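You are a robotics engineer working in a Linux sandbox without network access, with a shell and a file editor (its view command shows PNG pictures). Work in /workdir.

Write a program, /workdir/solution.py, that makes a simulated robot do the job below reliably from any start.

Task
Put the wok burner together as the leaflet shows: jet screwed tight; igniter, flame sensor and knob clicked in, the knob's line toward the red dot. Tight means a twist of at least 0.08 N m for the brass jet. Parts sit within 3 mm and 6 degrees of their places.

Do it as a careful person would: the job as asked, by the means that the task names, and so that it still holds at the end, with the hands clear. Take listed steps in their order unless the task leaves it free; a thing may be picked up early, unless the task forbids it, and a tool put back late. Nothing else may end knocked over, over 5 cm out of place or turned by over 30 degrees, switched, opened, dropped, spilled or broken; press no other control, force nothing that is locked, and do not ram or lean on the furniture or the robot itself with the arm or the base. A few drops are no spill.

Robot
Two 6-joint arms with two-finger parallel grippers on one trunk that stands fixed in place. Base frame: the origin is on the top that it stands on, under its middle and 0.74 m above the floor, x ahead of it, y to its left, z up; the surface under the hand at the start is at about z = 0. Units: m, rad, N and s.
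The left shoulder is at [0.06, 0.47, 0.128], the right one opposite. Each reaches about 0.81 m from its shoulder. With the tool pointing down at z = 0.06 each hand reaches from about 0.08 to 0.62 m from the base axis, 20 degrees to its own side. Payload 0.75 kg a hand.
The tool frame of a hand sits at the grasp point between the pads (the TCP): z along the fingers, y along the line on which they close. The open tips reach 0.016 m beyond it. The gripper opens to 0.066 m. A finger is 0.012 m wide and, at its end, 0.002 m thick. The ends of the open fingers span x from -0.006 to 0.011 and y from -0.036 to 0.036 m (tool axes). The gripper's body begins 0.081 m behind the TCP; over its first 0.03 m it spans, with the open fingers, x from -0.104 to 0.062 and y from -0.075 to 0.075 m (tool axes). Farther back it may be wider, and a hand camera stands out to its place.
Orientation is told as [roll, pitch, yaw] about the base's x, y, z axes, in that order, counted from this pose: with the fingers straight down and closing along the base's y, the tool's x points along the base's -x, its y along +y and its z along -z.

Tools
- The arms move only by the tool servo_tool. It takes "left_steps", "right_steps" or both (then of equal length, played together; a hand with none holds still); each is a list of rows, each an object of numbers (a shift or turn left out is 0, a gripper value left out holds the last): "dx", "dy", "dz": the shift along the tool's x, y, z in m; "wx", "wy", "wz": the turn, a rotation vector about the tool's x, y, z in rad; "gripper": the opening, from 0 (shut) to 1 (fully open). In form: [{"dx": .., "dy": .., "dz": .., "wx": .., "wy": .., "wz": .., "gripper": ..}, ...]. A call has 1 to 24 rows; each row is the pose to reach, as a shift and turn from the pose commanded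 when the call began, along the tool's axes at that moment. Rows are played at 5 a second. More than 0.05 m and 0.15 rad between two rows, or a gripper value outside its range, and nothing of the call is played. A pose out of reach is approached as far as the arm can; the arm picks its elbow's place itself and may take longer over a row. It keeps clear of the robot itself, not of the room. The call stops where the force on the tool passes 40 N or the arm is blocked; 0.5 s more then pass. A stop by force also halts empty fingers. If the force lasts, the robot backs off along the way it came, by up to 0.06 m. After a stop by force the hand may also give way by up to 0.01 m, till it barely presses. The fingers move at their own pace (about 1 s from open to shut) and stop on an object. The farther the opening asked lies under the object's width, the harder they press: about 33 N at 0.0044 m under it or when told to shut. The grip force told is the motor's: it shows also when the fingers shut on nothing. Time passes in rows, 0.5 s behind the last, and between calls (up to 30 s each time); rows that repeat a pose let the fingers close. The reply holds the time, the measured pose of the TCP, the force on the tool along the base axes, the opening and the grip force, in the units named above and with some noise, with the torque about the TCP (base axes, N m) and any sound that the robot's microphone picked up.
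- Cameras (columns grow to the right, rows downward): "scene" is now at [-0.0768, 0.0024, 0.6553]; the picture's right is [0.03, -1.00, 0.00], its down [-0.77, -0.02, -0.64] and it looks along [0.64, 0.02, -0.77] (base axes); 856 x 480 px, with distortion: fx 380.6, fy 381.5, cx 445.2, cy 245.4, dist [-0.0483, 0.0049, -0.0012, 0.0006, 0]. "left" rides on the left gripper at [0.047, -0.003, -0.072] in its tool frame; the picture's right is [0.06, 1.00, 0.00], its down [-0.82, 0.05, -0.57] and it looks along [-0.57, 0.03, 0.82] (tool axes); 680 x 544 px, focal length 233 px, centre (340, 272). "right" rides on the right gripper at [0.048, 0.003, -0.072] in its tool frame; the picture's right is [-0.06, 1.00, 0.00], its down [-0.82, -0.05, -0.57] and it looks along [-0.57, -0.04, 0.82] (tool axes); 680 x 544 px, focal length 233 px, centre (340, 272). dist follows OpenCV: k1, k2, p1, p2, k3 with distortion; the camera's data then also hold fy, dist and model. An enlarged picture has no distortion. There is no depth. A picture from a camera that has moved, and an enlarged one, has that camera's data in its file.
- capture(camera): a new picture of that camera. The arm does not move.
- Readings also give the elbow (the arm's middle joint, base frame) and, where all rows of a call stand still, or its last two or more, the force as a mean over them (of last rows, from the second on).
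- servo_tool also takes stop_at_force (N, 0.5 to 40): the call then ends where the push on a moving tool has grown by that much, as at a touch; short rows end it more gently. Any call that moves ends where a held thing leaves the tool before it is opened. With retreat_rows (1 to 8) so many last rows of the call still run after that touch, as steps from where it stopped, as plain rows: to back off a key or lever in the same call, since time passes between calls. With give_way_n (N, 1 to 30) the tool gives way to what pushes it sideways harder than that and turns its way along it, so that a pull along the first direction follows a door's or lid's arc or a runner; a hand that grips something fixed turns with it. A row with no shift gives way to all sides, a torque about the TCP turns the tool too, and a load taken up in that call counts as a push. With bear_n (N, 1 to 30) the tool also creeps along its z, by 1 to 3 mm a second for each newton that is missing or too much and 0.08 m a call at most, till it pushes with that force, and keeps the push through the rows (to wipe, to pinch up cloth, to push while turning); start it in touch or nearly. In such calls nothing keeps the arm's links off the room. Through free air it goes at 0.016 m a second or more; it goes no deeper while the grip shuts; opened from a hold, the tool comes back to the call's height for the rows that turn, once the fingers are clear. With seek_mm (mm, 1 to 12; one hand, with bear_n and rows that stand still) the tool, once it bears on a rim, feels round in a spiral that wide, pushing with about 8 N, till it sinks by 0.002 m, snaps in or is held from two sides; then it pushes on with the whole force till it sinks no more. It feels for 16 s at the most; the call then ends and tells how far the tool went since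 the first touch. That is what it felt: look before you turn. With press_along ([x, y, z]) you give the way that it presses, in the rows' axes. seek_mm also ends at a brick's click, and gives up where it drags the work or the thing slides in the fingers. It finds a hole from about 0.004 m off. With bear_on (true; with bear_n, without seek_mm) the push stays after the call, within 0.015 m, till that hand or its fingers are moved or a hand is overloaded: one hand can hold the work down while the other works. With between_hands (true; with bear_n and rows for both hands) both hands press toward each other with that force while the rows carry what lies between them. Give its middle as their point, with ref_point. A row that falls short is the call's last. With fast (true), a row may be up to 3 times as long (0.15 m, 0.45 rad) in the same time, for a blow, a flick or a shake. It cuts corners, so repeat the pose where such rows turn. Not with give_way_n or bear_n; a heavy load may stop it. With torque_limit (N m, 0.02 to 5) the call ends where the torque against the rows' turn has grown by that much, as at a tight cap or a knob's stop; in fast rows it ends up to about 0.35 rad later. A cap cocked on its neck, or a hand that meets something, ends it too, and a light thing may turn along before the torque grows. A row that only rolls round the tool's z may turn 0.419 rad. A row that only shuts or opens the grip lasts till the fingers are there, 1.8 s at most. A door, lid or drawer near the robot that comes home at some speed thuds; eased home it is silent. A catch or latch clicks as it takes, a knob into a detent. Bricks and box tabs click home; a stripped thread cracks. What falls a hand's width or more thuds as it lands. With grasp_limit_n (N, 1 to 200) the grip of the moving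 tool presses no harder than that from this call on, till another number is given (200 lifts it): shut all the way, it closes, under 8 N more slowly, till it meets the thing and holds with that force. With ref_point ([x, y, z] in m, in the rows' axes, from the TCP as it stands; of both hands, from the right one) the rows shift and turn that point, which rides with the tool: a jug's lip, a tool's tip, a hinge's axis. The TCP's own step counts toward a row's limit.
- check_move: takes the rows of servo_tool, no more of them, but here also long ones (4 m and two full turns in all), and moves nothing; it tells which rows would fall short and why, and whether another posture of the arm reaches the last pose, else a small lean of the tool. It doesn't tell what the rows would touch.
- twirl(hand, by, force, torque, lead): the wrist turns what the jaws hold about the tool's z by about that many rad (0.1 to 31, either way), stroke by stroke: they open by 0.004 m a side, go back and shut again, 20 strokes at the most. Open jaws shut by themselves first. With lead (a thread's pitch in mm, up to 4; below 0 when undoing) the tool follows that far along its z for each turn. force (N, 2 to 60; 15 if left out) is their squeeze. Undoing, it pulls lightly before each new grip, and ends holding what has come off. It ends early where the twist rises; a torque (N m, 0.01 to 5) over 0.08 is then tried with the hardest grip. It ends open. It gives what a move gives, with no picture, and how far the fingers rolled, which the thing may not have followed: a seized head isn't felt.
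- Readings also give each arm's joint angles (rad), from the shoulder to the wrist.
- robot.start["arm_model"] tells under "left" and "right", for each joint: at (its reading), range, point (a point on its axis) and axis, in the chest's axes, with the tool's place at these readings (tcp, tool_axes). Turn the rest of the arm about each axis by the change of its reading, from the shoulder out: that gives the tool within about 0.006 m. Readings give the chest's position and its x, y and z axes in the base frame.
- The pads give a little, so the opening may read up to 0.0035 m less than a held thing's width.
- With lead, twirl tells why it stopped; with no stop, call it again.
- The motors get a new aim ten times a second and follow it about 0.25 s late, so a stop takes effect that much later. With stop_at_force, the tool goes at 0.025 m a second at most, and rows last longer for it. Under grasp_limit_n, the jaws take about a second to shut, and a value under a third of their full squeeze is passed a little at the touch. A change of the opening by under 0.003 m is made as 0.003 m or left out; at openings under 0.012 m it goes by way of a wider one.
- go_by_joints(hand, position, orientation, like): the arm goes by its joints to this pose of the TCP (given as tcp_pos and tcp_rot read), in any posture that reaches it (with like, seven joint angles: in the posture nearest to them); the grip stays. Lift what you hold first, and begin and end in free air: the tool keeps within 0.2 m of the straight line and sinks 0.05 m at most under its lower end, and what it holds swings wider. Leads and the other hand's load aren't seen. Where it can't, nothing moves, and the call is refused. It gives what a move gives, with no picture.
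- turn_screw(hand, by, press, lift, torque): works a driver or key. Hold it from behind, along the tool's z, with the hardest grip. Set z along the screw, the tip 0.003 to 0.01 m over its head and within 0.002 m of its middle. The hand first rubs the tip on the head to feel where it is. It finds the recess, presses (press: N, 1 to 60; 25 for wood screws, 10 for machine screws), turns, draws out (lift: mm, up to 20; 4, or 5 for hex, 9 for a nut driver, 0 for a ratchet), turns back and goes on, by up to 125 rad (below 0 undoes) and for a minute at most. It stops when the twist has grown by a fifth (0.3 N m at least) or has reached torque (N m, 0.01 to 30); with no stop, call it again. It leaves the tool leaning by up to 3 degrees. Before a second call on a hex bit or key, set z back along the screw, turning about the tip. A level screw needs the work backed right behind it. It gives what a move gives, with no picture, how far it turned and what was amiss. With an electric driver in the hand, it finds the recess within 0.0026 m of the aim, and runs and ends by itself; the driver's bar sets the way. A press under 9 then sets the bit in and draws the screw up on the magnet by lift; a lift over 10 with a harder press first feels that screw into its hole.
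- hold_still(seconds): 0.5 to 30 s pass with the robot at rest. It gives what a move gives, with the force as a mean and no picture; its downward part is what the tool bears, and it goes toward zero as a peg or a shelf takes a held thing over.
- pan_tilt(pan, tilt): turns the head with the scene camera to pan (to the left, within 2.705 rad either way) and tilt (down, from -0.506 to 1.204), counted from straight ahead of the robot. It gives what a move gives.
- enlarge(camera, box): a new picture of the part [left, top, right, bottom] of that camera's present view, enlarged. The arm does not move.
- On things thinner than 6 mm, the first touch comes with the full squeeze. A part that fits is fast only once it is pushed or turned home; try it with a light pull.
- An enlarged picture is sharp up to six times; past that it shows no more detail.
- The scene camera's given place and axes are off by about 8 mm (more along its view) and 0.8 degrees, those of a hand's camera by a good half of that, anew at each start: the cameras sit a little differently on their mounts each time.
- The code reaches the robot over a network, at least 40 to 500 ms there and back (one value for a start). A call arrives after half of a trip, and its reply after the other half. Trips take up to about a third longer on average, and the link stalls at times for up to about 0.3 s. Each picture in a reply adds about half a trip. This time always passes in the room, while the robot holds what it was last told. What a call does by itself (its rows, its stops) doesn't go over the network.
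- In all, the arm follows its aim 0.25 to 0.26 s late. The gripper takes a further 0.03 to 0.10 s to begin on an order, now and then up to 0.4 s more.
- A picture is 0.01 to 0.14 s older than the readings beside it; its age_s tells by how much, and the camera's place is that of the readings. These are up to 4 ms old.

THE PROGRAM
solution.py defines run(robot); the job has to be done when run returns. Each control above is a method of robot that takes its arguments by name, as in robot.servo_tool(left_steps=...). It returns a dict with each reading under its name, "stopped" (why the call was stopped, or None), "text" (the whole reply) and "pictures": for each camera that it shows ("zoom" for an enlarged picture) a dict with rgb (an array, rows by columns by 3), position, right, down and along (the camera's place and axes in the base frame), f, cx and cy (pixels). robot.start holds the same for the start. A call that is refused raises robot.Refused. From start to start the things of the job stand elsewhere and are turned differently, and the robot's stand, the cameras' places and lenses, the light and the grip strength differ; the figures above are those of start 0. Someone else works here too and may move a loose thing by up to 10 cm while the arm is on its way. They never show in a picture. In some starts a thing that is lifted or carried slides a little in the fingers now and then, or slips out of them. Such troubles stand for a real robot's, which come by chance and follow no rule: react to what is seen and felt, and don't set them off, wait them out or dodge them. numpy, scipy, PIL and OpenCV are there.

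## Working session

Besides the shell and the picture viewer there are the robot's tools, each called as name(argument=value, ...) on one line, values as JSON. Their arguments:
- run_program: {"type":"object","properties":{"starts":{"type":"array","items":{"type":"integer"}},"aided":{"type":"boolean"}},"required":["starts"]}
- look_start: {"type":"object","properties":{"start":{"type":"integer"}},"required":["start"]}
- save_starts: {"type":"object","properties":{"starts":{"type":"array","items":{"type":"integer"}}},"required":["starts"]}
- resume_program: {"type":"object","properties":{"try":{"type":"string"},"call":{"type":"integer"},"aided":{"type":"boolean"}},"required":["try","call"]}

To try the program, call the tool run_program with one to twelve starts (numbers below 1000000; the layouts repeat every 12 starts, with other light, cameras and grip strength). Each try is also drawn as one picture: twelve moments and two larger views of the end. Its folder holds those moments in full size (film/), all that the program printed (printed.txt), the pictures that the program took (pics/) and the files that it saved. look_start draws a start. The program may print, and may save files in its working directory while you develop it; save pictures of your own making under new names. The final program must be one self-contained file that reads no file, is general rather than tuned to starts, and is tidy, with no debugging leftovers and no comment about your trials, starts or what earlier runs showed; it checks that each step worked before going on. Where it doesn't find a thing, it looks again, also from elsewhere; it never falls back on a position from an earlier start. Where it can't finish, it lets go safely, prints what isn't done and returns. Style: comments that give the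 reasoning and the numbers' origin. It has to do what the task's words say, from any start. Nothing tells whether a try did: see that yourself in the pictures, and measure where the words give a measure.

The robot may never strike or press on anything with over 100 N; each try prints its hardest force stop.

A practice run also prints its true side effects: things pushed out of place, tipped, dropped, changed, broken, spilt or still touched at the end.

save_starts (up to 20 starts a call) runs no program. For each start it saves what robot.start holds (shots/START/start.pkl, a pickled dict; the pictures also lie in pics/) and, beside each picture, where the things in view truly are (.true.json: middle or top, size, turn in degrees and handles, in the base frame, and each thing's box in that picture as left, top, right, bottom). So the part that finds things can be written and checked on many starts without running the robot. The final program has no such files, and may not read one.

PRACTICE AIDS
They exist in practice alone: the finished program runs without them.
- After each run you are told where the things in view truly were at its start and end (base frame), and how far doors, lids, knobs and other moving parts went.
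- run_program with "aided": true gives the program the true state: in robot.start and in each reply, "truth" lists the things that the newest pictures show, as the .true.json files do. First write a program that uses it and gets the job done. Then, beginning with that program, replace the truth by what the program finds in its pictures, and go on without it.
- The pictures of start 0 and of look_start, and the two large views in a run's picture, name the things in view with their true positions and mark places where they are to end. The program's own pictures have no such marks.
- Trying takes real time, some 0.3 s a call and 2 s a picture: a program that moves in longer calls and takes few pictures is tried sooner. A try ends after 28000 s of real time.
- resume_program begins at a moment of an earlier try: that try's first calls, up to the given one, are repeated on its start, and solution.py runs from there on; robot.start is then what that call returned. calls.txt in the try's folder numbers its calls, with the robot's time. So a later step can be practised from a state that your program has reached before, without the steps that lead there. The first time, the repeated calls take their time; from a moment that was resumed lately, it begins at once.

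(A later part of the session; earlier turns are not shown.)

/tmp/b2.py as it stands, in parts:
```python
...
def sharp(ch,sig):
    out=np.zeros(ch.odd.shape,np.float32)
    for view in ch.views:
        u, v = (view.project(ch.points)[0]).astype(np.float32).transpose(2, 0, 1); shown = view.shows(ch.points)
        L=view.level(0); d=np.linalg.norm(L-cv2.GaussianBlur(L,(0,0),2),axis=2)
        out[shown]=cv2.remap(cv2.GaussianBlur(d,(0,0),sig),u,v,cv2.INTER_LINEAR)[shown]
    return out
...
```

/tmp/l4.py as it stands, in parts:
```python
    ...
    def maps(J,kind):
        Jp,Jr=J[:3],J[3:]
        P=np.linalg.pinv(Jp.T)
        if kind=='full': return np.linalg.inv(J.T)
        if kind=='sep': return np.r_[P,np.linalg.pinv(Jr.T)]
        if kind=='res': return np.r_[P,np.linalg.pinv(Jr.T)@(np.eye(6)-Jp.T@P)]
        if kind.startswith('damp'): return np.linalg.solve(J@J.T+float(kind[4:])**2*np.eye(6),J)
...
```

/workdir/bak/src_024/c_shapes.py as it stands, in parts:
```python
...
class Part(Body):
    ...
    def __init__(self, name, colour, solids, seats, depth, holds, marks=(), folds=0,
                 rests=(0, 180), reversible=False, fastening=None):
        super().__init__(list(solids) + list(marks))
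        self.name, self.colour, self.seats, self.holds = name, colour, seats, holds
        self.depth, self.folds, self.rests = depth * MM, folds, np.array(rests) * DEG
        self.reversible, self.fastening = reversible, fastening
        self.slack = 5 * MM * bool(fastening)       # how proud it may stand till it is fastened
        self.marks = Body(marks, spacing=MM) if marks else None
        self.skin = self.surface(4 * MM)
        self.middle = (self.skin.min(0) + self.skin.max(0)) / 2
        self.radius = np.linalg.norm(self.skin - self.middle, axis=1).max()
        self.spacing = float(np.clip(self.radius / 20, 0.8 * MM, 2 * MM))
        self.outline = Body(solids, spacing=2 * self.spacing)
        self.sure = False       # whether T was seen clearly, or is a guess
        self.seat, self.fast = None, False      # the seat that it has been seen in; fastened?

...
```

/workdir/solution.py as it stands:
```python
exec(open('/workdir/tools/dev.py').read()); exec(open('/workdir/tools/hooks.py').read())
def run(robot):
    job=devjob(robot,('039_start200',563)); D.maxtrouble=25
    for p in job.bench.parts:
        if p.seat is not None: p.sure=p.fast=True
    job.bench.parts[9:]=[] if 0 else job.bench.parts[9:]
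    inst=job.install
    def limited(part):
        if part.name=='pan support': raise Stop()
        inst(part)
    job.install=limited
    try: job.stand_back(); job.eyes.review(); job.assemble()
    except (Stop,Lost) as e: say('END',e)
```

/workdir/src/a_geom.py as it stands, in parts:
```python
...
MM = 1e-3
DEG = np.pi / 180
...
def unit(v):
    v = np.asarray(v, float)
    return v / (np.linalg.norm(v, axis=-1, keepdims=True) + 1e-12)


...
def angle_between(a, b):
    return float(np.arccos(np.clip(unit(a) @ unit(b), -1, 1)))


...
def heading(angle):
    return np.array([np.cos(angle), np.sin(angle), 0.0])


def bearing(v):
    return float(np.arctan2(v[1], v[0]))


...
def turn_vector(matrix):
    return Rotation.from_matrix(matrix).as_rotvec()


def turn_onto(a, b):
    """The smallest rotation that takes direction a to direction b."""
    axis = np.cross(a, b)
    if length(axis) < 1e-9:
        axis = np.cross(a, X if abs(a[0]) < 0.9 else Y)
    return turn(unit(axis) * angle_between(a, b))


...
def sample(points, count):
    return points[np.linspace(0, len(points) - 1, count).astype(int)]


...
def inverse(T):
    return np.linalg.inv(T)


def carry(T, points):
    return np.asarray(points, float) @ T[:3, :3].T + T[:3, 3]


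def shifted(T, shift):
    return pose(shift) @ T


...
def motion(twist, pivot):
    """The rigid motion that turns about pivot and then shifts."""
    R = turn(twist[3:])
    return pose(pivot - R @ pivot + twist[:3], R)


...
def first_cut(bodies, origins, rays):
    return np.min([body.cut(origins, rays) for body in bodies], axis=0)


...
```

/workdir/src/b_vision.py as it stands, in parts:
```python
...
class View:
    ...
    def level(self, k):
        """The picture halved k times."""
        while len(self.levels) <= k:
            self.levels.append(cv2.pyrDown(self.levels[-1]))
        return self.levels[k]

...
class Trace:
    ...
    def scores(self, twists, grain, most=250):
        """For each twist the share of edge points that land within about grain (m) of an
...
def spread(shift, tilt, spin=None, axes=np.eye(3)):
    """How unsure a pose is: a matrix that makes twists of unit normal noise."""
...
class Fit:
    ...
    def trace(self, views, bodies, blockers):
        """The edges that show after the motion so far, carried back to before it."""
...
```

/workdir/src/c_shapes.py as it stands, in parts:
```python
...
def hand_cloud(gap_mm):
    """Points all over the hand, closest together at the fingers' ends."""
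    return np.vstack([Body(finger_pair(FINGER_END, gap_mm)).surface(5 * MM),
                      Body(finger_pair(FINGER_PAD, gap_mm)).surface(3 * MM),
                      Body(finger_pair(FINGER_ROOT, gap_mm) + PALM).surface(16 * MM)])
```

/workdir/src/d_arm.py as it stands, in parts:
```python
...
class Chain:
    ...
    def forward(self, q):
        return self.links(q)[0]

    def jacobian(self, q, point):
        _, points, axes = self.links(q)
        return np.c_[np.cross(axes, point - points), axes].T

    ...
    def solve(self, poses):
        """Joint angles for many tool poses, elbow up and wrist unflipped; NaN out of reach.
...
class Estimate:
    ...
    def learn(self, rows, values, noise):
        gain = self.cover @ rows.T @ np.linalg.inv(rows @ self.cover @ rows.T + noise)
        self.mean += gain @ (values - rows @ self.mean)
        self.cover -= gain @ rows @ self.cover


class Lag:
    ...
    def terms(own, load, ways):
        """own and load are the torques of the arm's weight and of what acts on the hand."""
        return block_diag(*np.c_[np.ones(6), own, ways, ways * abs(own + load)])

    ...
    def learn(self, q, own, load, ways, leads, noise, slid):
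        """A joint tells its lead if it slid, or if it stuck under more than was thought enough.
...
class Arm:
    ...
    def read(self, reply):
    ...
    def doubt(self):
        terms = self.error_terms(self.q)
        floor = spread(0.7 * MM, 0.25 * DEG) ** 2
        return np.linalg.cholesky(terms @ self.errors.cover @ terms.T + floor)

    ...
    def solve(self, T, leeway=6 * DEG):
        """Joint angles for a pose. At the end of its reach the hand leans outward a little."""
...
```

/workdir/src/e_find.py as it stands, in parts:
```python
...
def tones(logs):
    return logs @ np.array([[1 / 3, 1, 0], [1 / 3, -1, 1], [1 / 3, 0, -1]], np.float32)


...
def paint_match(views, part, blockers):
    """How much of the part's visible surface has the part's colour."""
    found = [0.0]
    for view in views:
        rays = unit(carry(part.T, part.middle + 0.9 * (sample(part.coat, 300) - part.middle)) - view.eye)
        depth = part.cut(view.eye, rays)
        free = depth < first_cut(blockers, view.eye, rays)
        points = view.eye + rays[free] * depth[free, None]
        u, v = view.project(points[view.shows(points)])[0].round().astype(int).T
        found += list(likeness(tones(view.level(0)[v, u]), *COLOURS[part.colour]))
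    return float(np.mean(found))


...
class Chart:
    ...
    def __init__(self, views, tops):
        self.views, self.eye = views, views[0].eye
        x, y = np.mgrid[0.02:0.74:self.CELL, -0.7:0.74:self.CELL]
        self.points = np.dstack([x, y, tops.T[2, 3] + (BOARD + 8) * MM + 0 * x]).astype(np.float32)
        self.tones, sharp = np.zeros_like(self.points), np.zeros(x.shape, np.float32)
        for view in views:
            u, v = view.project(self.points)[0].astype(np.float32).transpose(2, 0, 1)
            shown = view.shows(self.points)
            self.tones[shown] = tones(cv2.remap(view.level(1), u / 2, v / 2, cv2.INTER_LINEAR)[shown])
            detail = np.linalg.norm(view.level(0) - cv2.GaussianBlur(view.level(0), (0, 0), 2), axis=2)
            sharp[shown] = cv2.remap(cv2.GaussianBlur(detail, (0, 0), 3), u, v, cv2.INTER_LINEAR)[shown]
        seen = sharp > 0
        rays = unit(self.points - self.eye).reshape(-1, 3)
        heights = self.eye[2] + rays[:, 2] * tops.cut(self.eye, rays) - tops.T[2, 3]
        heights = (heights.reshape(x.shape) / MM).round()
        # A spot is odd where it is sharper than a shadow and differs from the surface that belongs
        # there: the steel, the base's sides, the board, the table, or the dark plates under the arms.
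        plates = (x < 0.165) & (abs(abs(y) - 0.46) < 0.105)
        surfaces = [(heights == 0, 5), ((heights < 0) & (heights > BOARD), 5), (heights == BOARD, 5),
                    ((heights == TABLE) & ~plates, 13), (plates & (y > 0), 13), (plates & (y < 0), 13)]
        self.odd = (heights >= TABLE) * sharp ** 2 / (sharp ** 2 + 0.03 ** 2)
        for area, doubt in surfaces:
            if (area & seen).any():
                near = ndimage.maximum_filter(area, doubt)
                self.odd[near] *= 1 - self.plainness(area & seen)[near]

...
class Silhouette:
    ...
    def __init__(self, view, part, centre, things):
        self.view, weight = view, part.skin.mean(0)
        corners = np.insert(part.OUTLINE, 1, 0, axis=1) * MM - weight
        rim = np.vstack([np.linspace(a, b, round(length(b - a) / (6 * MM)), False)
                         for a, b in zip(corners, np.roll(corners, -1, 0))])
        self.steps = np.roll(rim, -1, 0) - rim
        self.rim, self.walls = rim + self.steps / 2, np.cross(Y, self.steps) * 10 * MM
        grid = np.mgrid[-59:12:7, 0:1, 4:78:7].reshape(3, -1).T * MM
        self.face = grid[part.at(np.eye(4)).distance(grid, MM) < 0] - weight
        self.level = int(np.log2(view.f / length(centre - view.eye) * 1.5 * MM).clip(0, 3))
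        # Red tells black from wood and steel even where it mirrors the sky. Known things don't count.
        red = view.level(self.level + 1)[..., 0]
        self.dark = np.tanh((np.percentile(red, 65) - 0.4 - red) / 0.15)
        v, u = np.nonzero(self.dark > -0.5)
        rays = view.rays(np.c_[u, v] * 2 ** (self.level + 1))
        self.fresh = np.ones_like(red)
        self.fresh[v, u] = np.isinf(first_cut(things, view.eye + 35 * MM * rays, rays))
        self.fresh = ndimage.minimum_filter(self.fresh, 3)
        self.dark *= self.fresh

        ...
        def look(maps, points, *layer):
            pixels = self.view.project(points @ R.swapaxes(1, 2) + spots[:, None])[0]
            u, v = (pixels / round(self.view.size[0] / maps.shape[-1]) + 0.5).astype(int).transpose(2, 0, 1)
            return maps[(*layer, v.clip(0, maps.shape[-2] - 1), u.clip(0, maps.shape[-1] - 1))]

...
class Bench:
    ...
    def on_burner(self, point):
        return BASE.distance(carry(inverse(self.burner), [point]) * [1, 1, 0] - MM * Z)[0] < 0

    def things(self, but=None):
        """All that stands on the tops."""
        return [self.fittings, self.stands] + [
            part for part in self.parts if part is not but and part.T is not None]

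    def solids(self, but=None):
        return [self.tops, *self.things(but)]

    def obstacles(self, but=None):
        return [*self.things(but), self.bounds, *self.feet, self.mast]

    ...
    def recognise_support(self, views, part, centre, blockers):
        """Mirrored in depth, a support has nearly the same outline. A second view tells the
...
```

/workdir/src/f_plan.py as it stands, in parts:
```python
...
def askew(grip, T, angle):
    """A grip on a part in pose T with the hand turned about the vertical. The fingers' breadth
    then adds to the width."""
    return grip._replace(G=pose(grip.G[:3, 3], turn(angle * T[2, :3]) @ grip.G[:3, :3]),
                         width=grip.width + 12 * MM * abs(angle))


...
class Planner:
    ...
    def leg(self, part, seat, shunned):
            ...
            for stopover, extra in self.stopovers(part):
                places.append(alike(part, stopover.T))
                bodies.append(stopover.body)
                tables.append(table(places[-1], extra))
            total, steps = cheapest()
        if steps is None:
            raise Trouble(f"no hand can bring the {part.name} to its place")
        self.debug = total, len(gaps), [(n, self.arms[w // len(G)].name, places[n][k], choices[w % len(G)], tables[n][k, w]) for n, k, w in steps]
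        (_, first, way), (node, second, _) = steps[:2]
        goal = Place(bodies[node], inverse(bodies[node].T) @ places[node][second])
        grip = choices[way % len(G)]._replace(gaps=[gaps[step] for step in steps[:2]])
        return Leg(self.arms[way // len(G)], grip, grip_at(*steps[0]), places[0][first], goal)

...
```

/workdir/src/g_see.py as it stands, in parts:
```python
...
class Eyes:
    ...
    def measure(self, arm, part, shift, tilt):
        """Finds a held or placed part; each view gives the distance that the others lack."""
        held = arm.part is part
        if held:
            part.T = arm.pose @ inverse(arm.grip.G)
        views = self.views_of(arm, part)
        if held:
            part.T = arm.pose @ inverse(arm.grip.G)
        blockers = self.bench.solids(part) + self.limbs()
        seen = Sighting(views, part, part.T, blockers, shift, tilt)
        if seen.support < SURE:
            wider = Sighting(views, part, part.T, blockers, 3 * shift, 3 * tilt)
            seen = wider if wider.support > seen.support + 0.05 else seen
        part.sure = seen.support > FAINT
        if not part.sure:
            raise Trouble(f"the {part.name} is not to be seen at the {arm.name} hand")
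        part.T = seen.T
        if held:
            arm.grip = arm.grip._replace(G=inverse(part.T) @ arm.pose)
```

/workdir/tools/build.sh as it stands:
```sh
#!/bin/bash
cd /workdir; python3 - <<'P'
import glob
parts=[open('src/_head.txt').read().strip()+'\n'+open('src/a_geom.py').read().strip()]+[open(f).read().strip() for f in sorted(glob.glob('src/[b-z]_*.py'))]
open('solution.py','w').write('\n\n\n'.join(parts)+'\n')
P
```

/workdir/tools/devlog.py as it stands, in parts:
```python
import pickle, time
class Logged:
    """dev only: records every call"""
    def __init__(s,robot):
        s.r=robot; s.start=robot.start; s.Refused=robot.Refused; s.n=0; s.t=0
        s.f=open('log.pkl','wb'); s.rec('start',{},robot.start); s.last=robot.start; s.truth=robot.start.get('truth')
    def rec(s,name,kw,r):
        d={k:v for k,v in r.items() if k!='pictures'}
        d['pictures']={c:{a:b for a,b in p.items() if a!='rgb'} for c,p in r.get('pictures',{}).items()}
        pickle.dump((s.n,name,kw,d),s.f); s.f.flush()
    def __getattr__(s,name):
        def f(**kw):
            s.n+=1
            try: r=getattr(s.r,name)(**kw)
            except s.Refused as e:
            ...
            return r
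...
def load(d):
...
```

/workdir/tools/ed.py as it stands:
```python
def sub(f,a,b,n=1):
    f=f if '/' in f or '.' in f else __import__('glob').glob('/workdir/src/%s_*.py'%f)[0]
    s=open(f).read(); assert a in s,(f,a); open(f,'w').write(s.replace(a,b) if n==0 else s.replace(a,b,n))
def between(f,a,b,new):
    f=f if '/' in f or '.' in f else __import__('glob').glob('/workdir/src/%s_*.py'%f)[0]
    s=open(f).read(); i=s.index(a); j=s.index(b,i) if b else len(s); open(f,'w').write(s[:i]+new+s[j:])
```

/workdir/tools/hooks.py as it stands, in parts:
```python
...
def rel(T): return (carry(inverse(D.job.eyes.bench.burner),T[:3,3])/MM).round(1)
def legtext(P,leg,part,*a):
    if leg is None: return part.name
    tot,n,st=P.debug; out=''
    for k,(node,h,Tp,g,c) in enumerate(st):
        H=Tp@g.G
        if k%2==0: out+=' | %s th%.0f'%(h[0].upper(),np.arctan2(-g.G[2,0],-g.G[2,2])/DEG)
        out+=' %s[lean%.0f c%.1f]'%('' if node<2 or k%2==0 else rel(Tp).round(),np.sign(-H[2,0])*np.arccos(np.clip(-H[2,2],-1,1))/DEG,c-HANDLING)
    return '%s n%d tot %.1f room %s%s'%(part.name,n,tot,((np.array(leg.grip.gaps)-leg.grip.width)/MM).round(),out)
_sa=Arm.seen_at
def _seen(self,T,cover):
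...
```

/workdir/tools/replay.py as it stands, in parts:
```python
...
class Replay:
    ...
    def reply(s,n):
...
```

```bash
cd /workdir && tools/build.sh && python3 -m pyflakes solution.py 2>&1 | head; cat > tools/unused.py <<'E'
import ast,re,collections
s=open('/workdir/solution.py').read(); t=ast.parse(s)
loads=collections.Counter(); stores=set()
for n in ast.walk(t):
    if isinstance(n,ast.Name): loads[n.id]+=isinstance(n.ctx,ast.Load); stores.add(n.id)
    if isinstance(n,ast.Attribute): loads[n.attr]+=isinstance(n.ctx,ast.Load); stores.add(n.attr)
    if isinstance(n,(ast.FunctionDef,ast.ClassDef)): stores.add(n.name)
    if isinstance(n,ast.alias): stores.add(n.asname or n.name)
print('unused',[k for k in stores if not loads[k]])
for f in ast.walk(t):
    if isinstance(f,ast.FunctionDef):
        used={n.id for n in ast.walk(f) if isinstance(n,ast.Name) and isinstance(n.ctx,ast.Load)}
        st={n.id for n in ast.walk(f) if isinstance(n,ast.Name) and isinstance(n.ctx,ast.Store)}|{a.arg for a in f.args.args}
        if st-used-{'_','self'}: print(f.name,st-used-{'_','self'})
E
python3 tools/unused.py; awk 'length>100{print FILENAME":"FNR": "length}' src/*.py | wc -l; awk 'length>100{print FILENAME":"FNR":"$0}' src/*.py | sed 's/src.\(.\)[a-z_]*.py/\1/'
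```

```text
python3.13: No module named pyflakes
unused ['_', 'run', 'debug']
43
c:21:            for xs, ys in (((x0, x1), (-y1, y1)), ((0.5 - x1, x1 - 0.5), (y0, y1))) for side in (1, -1)]
c:73:        self.reversible, self.fastening, self.mass, self.fall = reversible, fastening, mass, fall * MM
c:74:        self.slack = max(depth - 6, 5) * MM * bool(fastening)   # how proud it may stand till fastened
c:77:        self.coat = self.skin[np.hypot(*self.skin[:, :2].T) > 4 * MM]       # but for bare steel pins
c:96:    OUTLINE = [(-12, 64), (-12, 1), (-11, 0), (11, 0), (12, 1), (12, 64),       # x and z, anticlockwise
c:97:               (12, 75.8), (9.8, 78), (-60.8, 78), (-62, 76.8), (-62, 70.5), (-60.8, 69.3), (-30, 64)]
c:120:    pin_holds = [((0, 0, 22), 12, [0], (3.5, 2, 0.6)), *(((0, 0, z), 12, [0], [2]) for z in (15, 29))]
c:129:        Part("flame sensor", "copper", 0.02, pin, [place(0, -PIN_Y, 1.1)], 12.7, pin_holds, rests=[90],
c:139:             marks=[box((-37.7, -25.8), (-4.9, 4.9), (7.5, 12.2), k * 120 * DEG) for k in range(3)]),
c:161:             marks=[box((1.5, 15), (-1.5, 1.5), (22, 22.2))], rests=(0, 90, 180), fastening="click")]
d:151:        self.weights.learn(self.terms(own, load, ways)[telling], (leads + load / STIFFNESS)[telling],
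d:242:            goals[:, :3, :3] = Rotation.from_rotvec(np.outer(leans, axis)).as_matrix() @ goal[:3, :3]
d:305:        aim = self.solve(shifted(T, 3 * MM * (heading(bearing(self.chain.shoulder - T[:3, 3])) - Z)))
d:338:            centre = carry(self.chain.forward(q) @ self.tips @ inverse(self.grip.G), self.part.middle)
d:364:        self.touches = self.reply[self.name + "_ft_force"][2] > 9 or (miss > 5 * MM and not self.touches)
e:33:        rays = unit(carry(part.T, part.middle + 0.9 * (sample(part.coat, 300) - part.middle)) - view.eye)
e:61:            self.tones[shown] = tones(cv2.remap(view.level(1), u / 2, v / 2, cv2.INTER_LINEAR)[shown])
e:62:            detail = np.linalg.norm(view.level(0) - cv2.GaussianBlur(view.level(0), (0, 0), 2), axis=2)
e:63:            sharp[shown] = cv2.remap(cv2.GaussianBlur(detail, (0, 0), 3), u, v, cv2.INTER_LINEAR)[shown]
e:69:        # there: the steel, the base's sides, the board, the table, or the dark plates under the arms.
e:71:        surfaces = [(heights == 0, 5), ((heights < 0) & (heights > BOARD), 5), (heights == BOARD, 5),
e:72:                    ((heights == TABLE) & ~plates, 13), (plates & (y > 0), 13), (plates & (y < 0), 13)]
e:94:        known[known] = np.isfinite(first_cut(blockers, self.eye, unit(self.points[known] - self.eye)))
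e:137:        return sum(len(trace.points) * (trace.scores(np.zeros((1, 6)), MM)[0] - 0.1 - 0.1 * bool(angle))
e:158:            fit = Fit(views, [part.at(T)], blockers, carry(T, part.middle), unsure(5 * DEG), MM, False)
e:206:        # Red tells black from wood and steel even where it mirrors the sky. Known things don't count.
e:219:            u, v = (pixels / round(self.view.size[0] / maps.shape[-1]) + 0.5).astype(int).transpose(2, 0, 1)
e:232:        return area / 0.005 + ((edges - FAINT) * look(self.fresh, outline) * np.hypot(du, dv)).sum(1) / 0.3
e:251:    R[:6000] = [turn(way * DEG * Z) @ turn_onto(up, Z) for up in part.UPS for way in range(0, 360, 9)] * 25
e:291:        for body in [self.fittings] + [part for part in self.things()[2:] if self.on_burner(part.centre)]:
e:368:            T = motion(np.r_[0, 0, 0, turn_vector(turn_onto(up, Z))], carry(T, part.skin.mean(0))) @ T
e:382:            if T is not None and all(angle_between(T[:3, 2], a) > 2 * MM / part.radius for a in axes):
f:5:ROOMS = {12 * MM: 0, 7 * MM: 0.5, 4 * MM: 1.3}      # how much wider than a part the fingers open: cost
f:88:            for bodies, least in (([self.bench.tops], 1.5 * MM), (self.bench.obstacles(part), 4 * MM)):
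f:141:            return askew(choices[way % len(G)], places[node][k], 0 if node else skews[k // len(starts)])
f:186:        self.debug = total, len(gaps), [(n, self.arms[w // len(G)].name, places[n][k], choices[w % len(G)], tables[n][k, w]) for n, k, w in steps]
f:196:        bodies, cloud = [self.bench.tops, *self.bench.obstacles()], hand_cloud(round(OPEN / MM))[::3]
f:204:                cost += 8 * np.isfinite(first_cut(self.bench.solids(part), points + MM * Z, rays)).mean()
g:66:            unsure = spread((3 * MM, 3 * MM, 15 * MM), 0, axes=turn_onto(Z, unit(dot - views[0].eye)))
g:96:                        part.T, part.sure = seen.T, seen.merit > CLEAR and not isinstance(part, Support)
g:141:            fit = Fit(views, [ends], [roots], arm.eye[:3, 3], spread(5 * MM, 0.5 * DEG), grain, search)
g:180:        other = self.bench.recognise_support(views, part, carry(part.T, part.skin.mean(0)), blockers)
h:194:        self.eyes.measure(arm, part, 1.5 * MM, (3 if leg.pinch.width == leg.grip.width else 12) * DEG)
```

```bash
cd /workdir && cp -r src bak/src_045 && cat > /tmp/e.py <<'E'
exec(open('/workdir/tools/ed.py').read())
sub('c','''(y0, y1))) for side in (1, -1)]''','''(y0, y1)))
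            for side in (1, -1)]''')
sub('c','''        self.reversible, self.fastening, self.mass, self.fall = reversible, fastening, mass, fall * MM
        self.slack = max(depth - 6, 5) * MM * bool(fastening)   # how proud it may stand till fastened
''','''        self.reversible, self.fastening = reversible, fastening
        self.mass, self.fall = mass, fall * MM
        # How proud it may stand till it is fastened; on its seat's rim it would be higher.
        self.slack = max(depth - 6, 5) * MM * bool(fastening)
''')
sub('c','''> 4 * MM]       # but for bare steel pins''','''> 4 * MM]   # but for bare steel pins''')
sub('c','''    OUTLINE = [(-12, 64), (-12, 1), (-11, 0), (11, 0), (12, 1), (12, 64),       # x and z, anticlockwise
               (12, 75.8), (9.8, 78), (-60.8, 78), (-62, 76.8), (-62, 70.5), (-60.8, 69.3), (-30, 64)]''','''    # x and z, counter-clockwise; the first six make the post.
    OUTLINE = [(-12, 64), (-12, 1), (-11, 0), (11, 0), (12, 1), (12, 64), (12, 75.8), (9.8, 78),
               (-60.8, 78), (-62, 76.8), (-62, 70.5), (-60.8, 69.3), (-30, 64)]''')
sub('c','''(3.5, 2, 0.6)), *(((0, 0, z)''','''(3.5, 2, 0.6)),
                 *(((0, 0, z)''')
sub('c','''12.7, pin_holds, rests=[90],
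             fastening="click"),''','''12.7, pin_holds,
             rests=[90], fastening="click"),''',0)
sub('c','''k * 120 * DEG) for k in range(3)]),''','''k * 120 * DEG)
                    for k in range(3)]),''')
sub('c','''(22, 22.2))], rests=(0, 90, 180), fastening="click")]''','''(22, 22.2))],
             rests=(0, 90, 180), fastening="click")]''')
sub('d','''        self.weights.learn(self.terms(own, load, ways)[telling], (leads + load / STIFFNESS)[telling],
                           noise[telling][:, telling])''','''        self.weights.learn(self.terms(own, load, ways)[telling],
                           (leads + load / STIFFNESS)[telling], noise[telling][:, telling])''')
sub('d','''            goals[:, :3, :3] = Rotation.from_rotvec(np.outer(leans, axis)).as_matrix() @ goal[:3, :3]
''','''            tips = Rotation.from_rotvec(np.outer(leans, axis)).as_matrix()
            goals[:, :3, :3] = tips @ goal[:3, :3]
'''.replace('tips','outward'))
sub('d','''        aim = self.solve(shifted(T, 3 * MM * (heading(bearing(self.chain.shoulder - T[:3, 3])) - Z)))
''','''        inward = heading(bearing(self.chain.shoulder - T[:3, 3]))
        aim = self.solve(shifted(T, 3 * MM * (inward - Z)))
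''')
sub('d','''            centre = carry(self.chain.forward(q) @ self.tips @ inverse(self.grip.G), self.part.middle)
            load = -9.8 * self.part.mass * self.chain.jacobian(q, centre)[2]''','''            T = self.chain.forward(q) @ self.tips @ inverse(self.grip.G)
            load = -9.8 * self.part.mass * self.chain.jacobian(q, carry(T, self.part.middle))[2]''')
sub('d','''        self.touches = self.reply[self.name + "_ft_force"][2] > 9 or (miss > 5 * MM and not self.touches)''','''        upward = self.reply[self.name + "_ft_force"][2]
        self.touches = upward > 9 or (miss > 5 * MM and not self.touches)''')
sub('e','''    found = [0.0]
    for view in views:
        rays = unit(carry(part.T, part.middle + 0.9 * (sample(part.coat, 300) - part.middle)) - view.eye)
''','''    found, within = [0.0], part.middle + 0.9 * (sample(part.coat, 300) - part.middle)
    for view in views:
        rays = unit(carry(part.T, within) - view.eye)
''')
between('e','''            self.tones[shown] = tones(cv2''','''        seen = sharp > 0''','''            flat = cv2.remap(view.level(1), u / 2, v / 2, cv2.INTER_LINEAR)
            self.tones[shown] = tones(flat[shown])
            detail = view.level(0) - cv2.GaussianBlur(view.level(0), (0, 0), 2)
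            detail = cv2.GaussianBlur(np.linalg.norm(detail, axis=2), (0, 0), 3)
            sharp[shown] = cv2.remap(detail, u, v, cv2.INTER_LINEAR)[shown]
''')
between('e','''        # A spot is odd where''','''        self.odd = (heights''','''        # A spot is odd where it is sharper than a shadow and differs from the surface that
        # belongs there: the steel, the base's sides, the board, the table, or the dark plates
        # under the arms. Each comes with the number of cells by which its border is in doubt.
        plates = (x < 0.165) & (abs(abs(y) - 0.46) < 0.105)
        surfaces = [(heights == 0, 5), ((heights < 0) & (heights > BOARD), 5),
                    (heights == BOARD, 5), ((heights == TABLE) & ~plates, 13),
                    (plates & (y > 0), 13), (plates & (y < 0), 13)]
''')
sub('e','''        known[known] = np.isfinite(first_cut(blockers, self.eye, unit(self.points[known] - self.eye)))''','''        rays = unit(self.points[known] - self.eye)
        known[known] = np.isfinite(first_cut(blockers, self.eye, rays))''')
sub('e','''        return sum(len(trace.points) * (trace.scores(np.zeros((1, 6)), MM)[0] - 0.1 - 0.1 * bool(angle))''','''        chance = 0.2 if angle else 0.1
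        return sum(len(trace.points) * (trace.scores(np.zeros((1, 6)), MM)[0] - chance)''')
sub('e','''carry(T, part.middle), unsure(5 * DEG), MM, False)''','''carry(T, part.middle), unsure(5 * DEG), MM,
                      search=False)''')
sub('e','''        # Red tells black from wood and steel even where it mirrors the sky. Known things don't count.
''','''        # Red tells black from wood and steel even where it mirrors the sky.
''')
sub('e','''        self.fresh = np.ones_like(red)
''','''        self.fresh = np.ones_like(red)      # zero where a known thing explains the dark
''')
sub('e','''            u, v = (pixels / round(self.view.size[0] / maps.shape[-1]) + 0.5).astype(int).transpose(2, 0, 1)''','''            shrunk = round(self.view.size[0] / maps.shape[-1])
            u, v = (pixels / shrunk + 0.5).astype(int).transpose(2, 0, 1)''')
sub('e','''        return area / 0.005 + ((edges - FAINT) * look(self.fresh, outline) * np.hypot(du, dv)).sum(1) / 0.3''','''        lengths = look(self.fresh, outline) * np.hypot(du, dv)
        return area / 0.005 + ((edges - FAINT) * lengths).sum(1) / 0.3''')
sub('e','''turn_onto(up, Z) for up in part.UPS for way in range(0, 360, 9)] * 25''','''turn_onto(up, Z)
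                for up in part.UPS for way in range(0, 360, 9)] * 25''')
sub('e','''        for body in [self.fittings] + [part for part in self.things()[2:] if self.on_burner(part.centre)]:''','''        riders = [part for part in self.things()[2:] if self.on_burner(part.centre)]
        for body in [self.fittings, *riders]:''')
sub('e','''            T = motion(np.r_[0, 0, 0, turn_vector(turn_onto(up, Z))], carry(T, part.skin.mean(0))) @ T''','''            weight = carry(T, part.skin.mean(0))
            T = motion(np.r_[0, 0, 0, turn_vector(turn_onto(up, Z))], weight) @ T''')
sub('e','''all(angle_between(T[:3, 2], a) > 2 * MM / part.radius for a in axes):''','''all(angle_between(T[:3, 2], axis) > 2 * MM / part.radius
                                     for axis in axes):''')
sub('f','''ROOMS = {12 * MM: 0, 7 * MM: 0.5, 4 * MM: 1.3}      # how much wider than a part the fingers open: cost
''','''# How much wider than a part the fingers may open, and the cost of making do with that.
ROOMS = {12 * MM: 0, 7 * MM: 0.5, 4 * MM: 1.3}
''')
sub('f','''(([self.bench.tops], 1.5 * MM), (self.bench.obstacles(part), 4 * MM)):''','''(([self.bench.tops], 1.5 * MM),
                                  (self.bench.obstacles(part), 4 * MM)):''')
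sub('f','''            return askew(choices[way % len(G)], places[node][k], 0 if node else skews[k // len(starts)])''','''            skew = 0 if node else skews[k // len(starts)]
            return askew(choices[way % len(G)], places[node][k], skew)''')
between('f','        self.debug =','        (_, first, way)','')
sub('f','''        bodies, cloud = [self.bench.tops, *self.bench.obstacles()], hand_cloud(round(OPEN / MM))[::3]''','''        bodies = [self.bench.tops, *self.bench.obstacles()]
        cloud = hand_cloud(round(OPEN / MM))[::3]''')
sub('f','''                cost += 8 * np.isfinite(first_cut(self.bench.solids(part), points + MM * Z, rays)).mean()''','''                hidden = np.isfinite(first_cut(self.bench.solids(part), points + MM * Z, rays))
                cost += 8 * hidden.mean()''')
sub('g','''            unsure = spread((3 * MM, 3 * MM, 15 * MM), 0, axes=turn_onto(Z, unit(dot - views[0].eye)))''','''            sight = turn_onto(Z, unit(dot - views[0].eye))
            unsure = spread((3 * MM, 3 * MM, 15 * MM), 0, axes=sight)''')
sub('g','''                        part.T, part.sure = seen.T, seen.merit > CLEAR and not isinstance(part, Support)''','''                        part.T = seen.T
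                        part.sure = seen.merit > CLEAR and not isinstance(part, Support)''')
sub('g','''spread(5 * MM, 0.5 * DEG), grain, search)''','''spread(5 * MM, 0.5 * DEG),
                      grain, search)''')
sub('g','''        other = self.bench.recognise_support(views, part, carry(part.T, part.skin.mean(0)), blockers)''','''        weight = carry(part.T, part.skin.mean(0))
        other = self.bench.recognise_support(views, part, weight, blockers)''')
sub('h','''        self.eyes.measure(arm, part, 1.5 * MM, (3 if leg.pinch.width == leg.grip.width else 12) * DEG)''','''        taken_askew = leg.pinch.width != leg.grip.width
        self.eyes.measure(arm, part, 1.5 * MM, (12 if taken_askew else 3) * DEG)''')
between('tools/hooks.py','    tot,n,st=P.debug','_sa=Arm.seen_at',"""    H=leg.goal.T@leg.grip.G; S=leg.start@leg.pinch.G
    return '%s %s lean %.0f -> %s lean %.0f room %s'%(part.name,leg.arm.name,np.arccos(np.clip(-S[2,2],-1,1))/DEG,rel(leg.goal.T).round(),np.arccos(np.clip(-H[2,2],-1,1))/DEG,((np.array(leg.grip.gaps)-leg.grip.width)/MM).round())
""")
E
python3 /tmp/e.py && tools/build.sh && python3 tools/unused.py; awk 'length>100' solution.py; python3 -c "import solution; print(len(solution.kit()))"; wc -l solution.py; grep -n -i "trial\|start [0-9]\|earlier run\|debug" solution.py
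```

```text
unused ['_', 'run']
15
2561 solution.py
```

```bash
cd /workdir && ls && wc -l solution.py && head -50 solution.py && ls tries | tail -5
```

```text
bak
pics
runs
shots
solution.py
src
start0
tools
2561 solution.py
"""Puts the wok burner together as its leaflet shows.

The arms' readings are off by several mm and degrees, while the parts fit to about half a mm.
So all is done by sight. Models of the burner, the parts and the fingers are fitted to the edges
in the pictures; that finds the parts, corrects the arms' models and checks each step. A planner
picks the hand, the grip and, where one grip won't do, a place to set the part down in between.
"""
import collections
import contextlib
import copy
import functools
import itertools
import re

import cv2
import numpy as np
from scipy import ndimage, sparse
from scipy.linalg import block_diag
from scipy.spatial import ConvexHull
from scipy.spatial.distance import cdist
from scipy.spatial.transform import Rotation

MM = 1e-3
DEG = np.pi / 180
X, Y, Z = np.eye(3)


# ----------------------------------------------------------------------------- poses
# A pose is a 4 x 4 matrix. A twist is a shift and a rotation vector, in that order.

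def unit(v):
    v = np.asarray(v, float)
    return v / (np.linalg.norm(v, axis=-1, keepdims=True) + 1e-12)


def length(v):
    return float(np.linalg.norm(v))


def angle_between(a, b):
    return float(np.arccos(np.clip(unit(a) @ unit(b), -1, 1)))


def wrap(angle, period=2 * np.pi):
    return (angle + period / 2) % period - period / 2


def heading(angle):
    return np.array([np.cos(angle), np.sin(angle), 0.0])
ls: cannot access 'tries': No such file or directory
```

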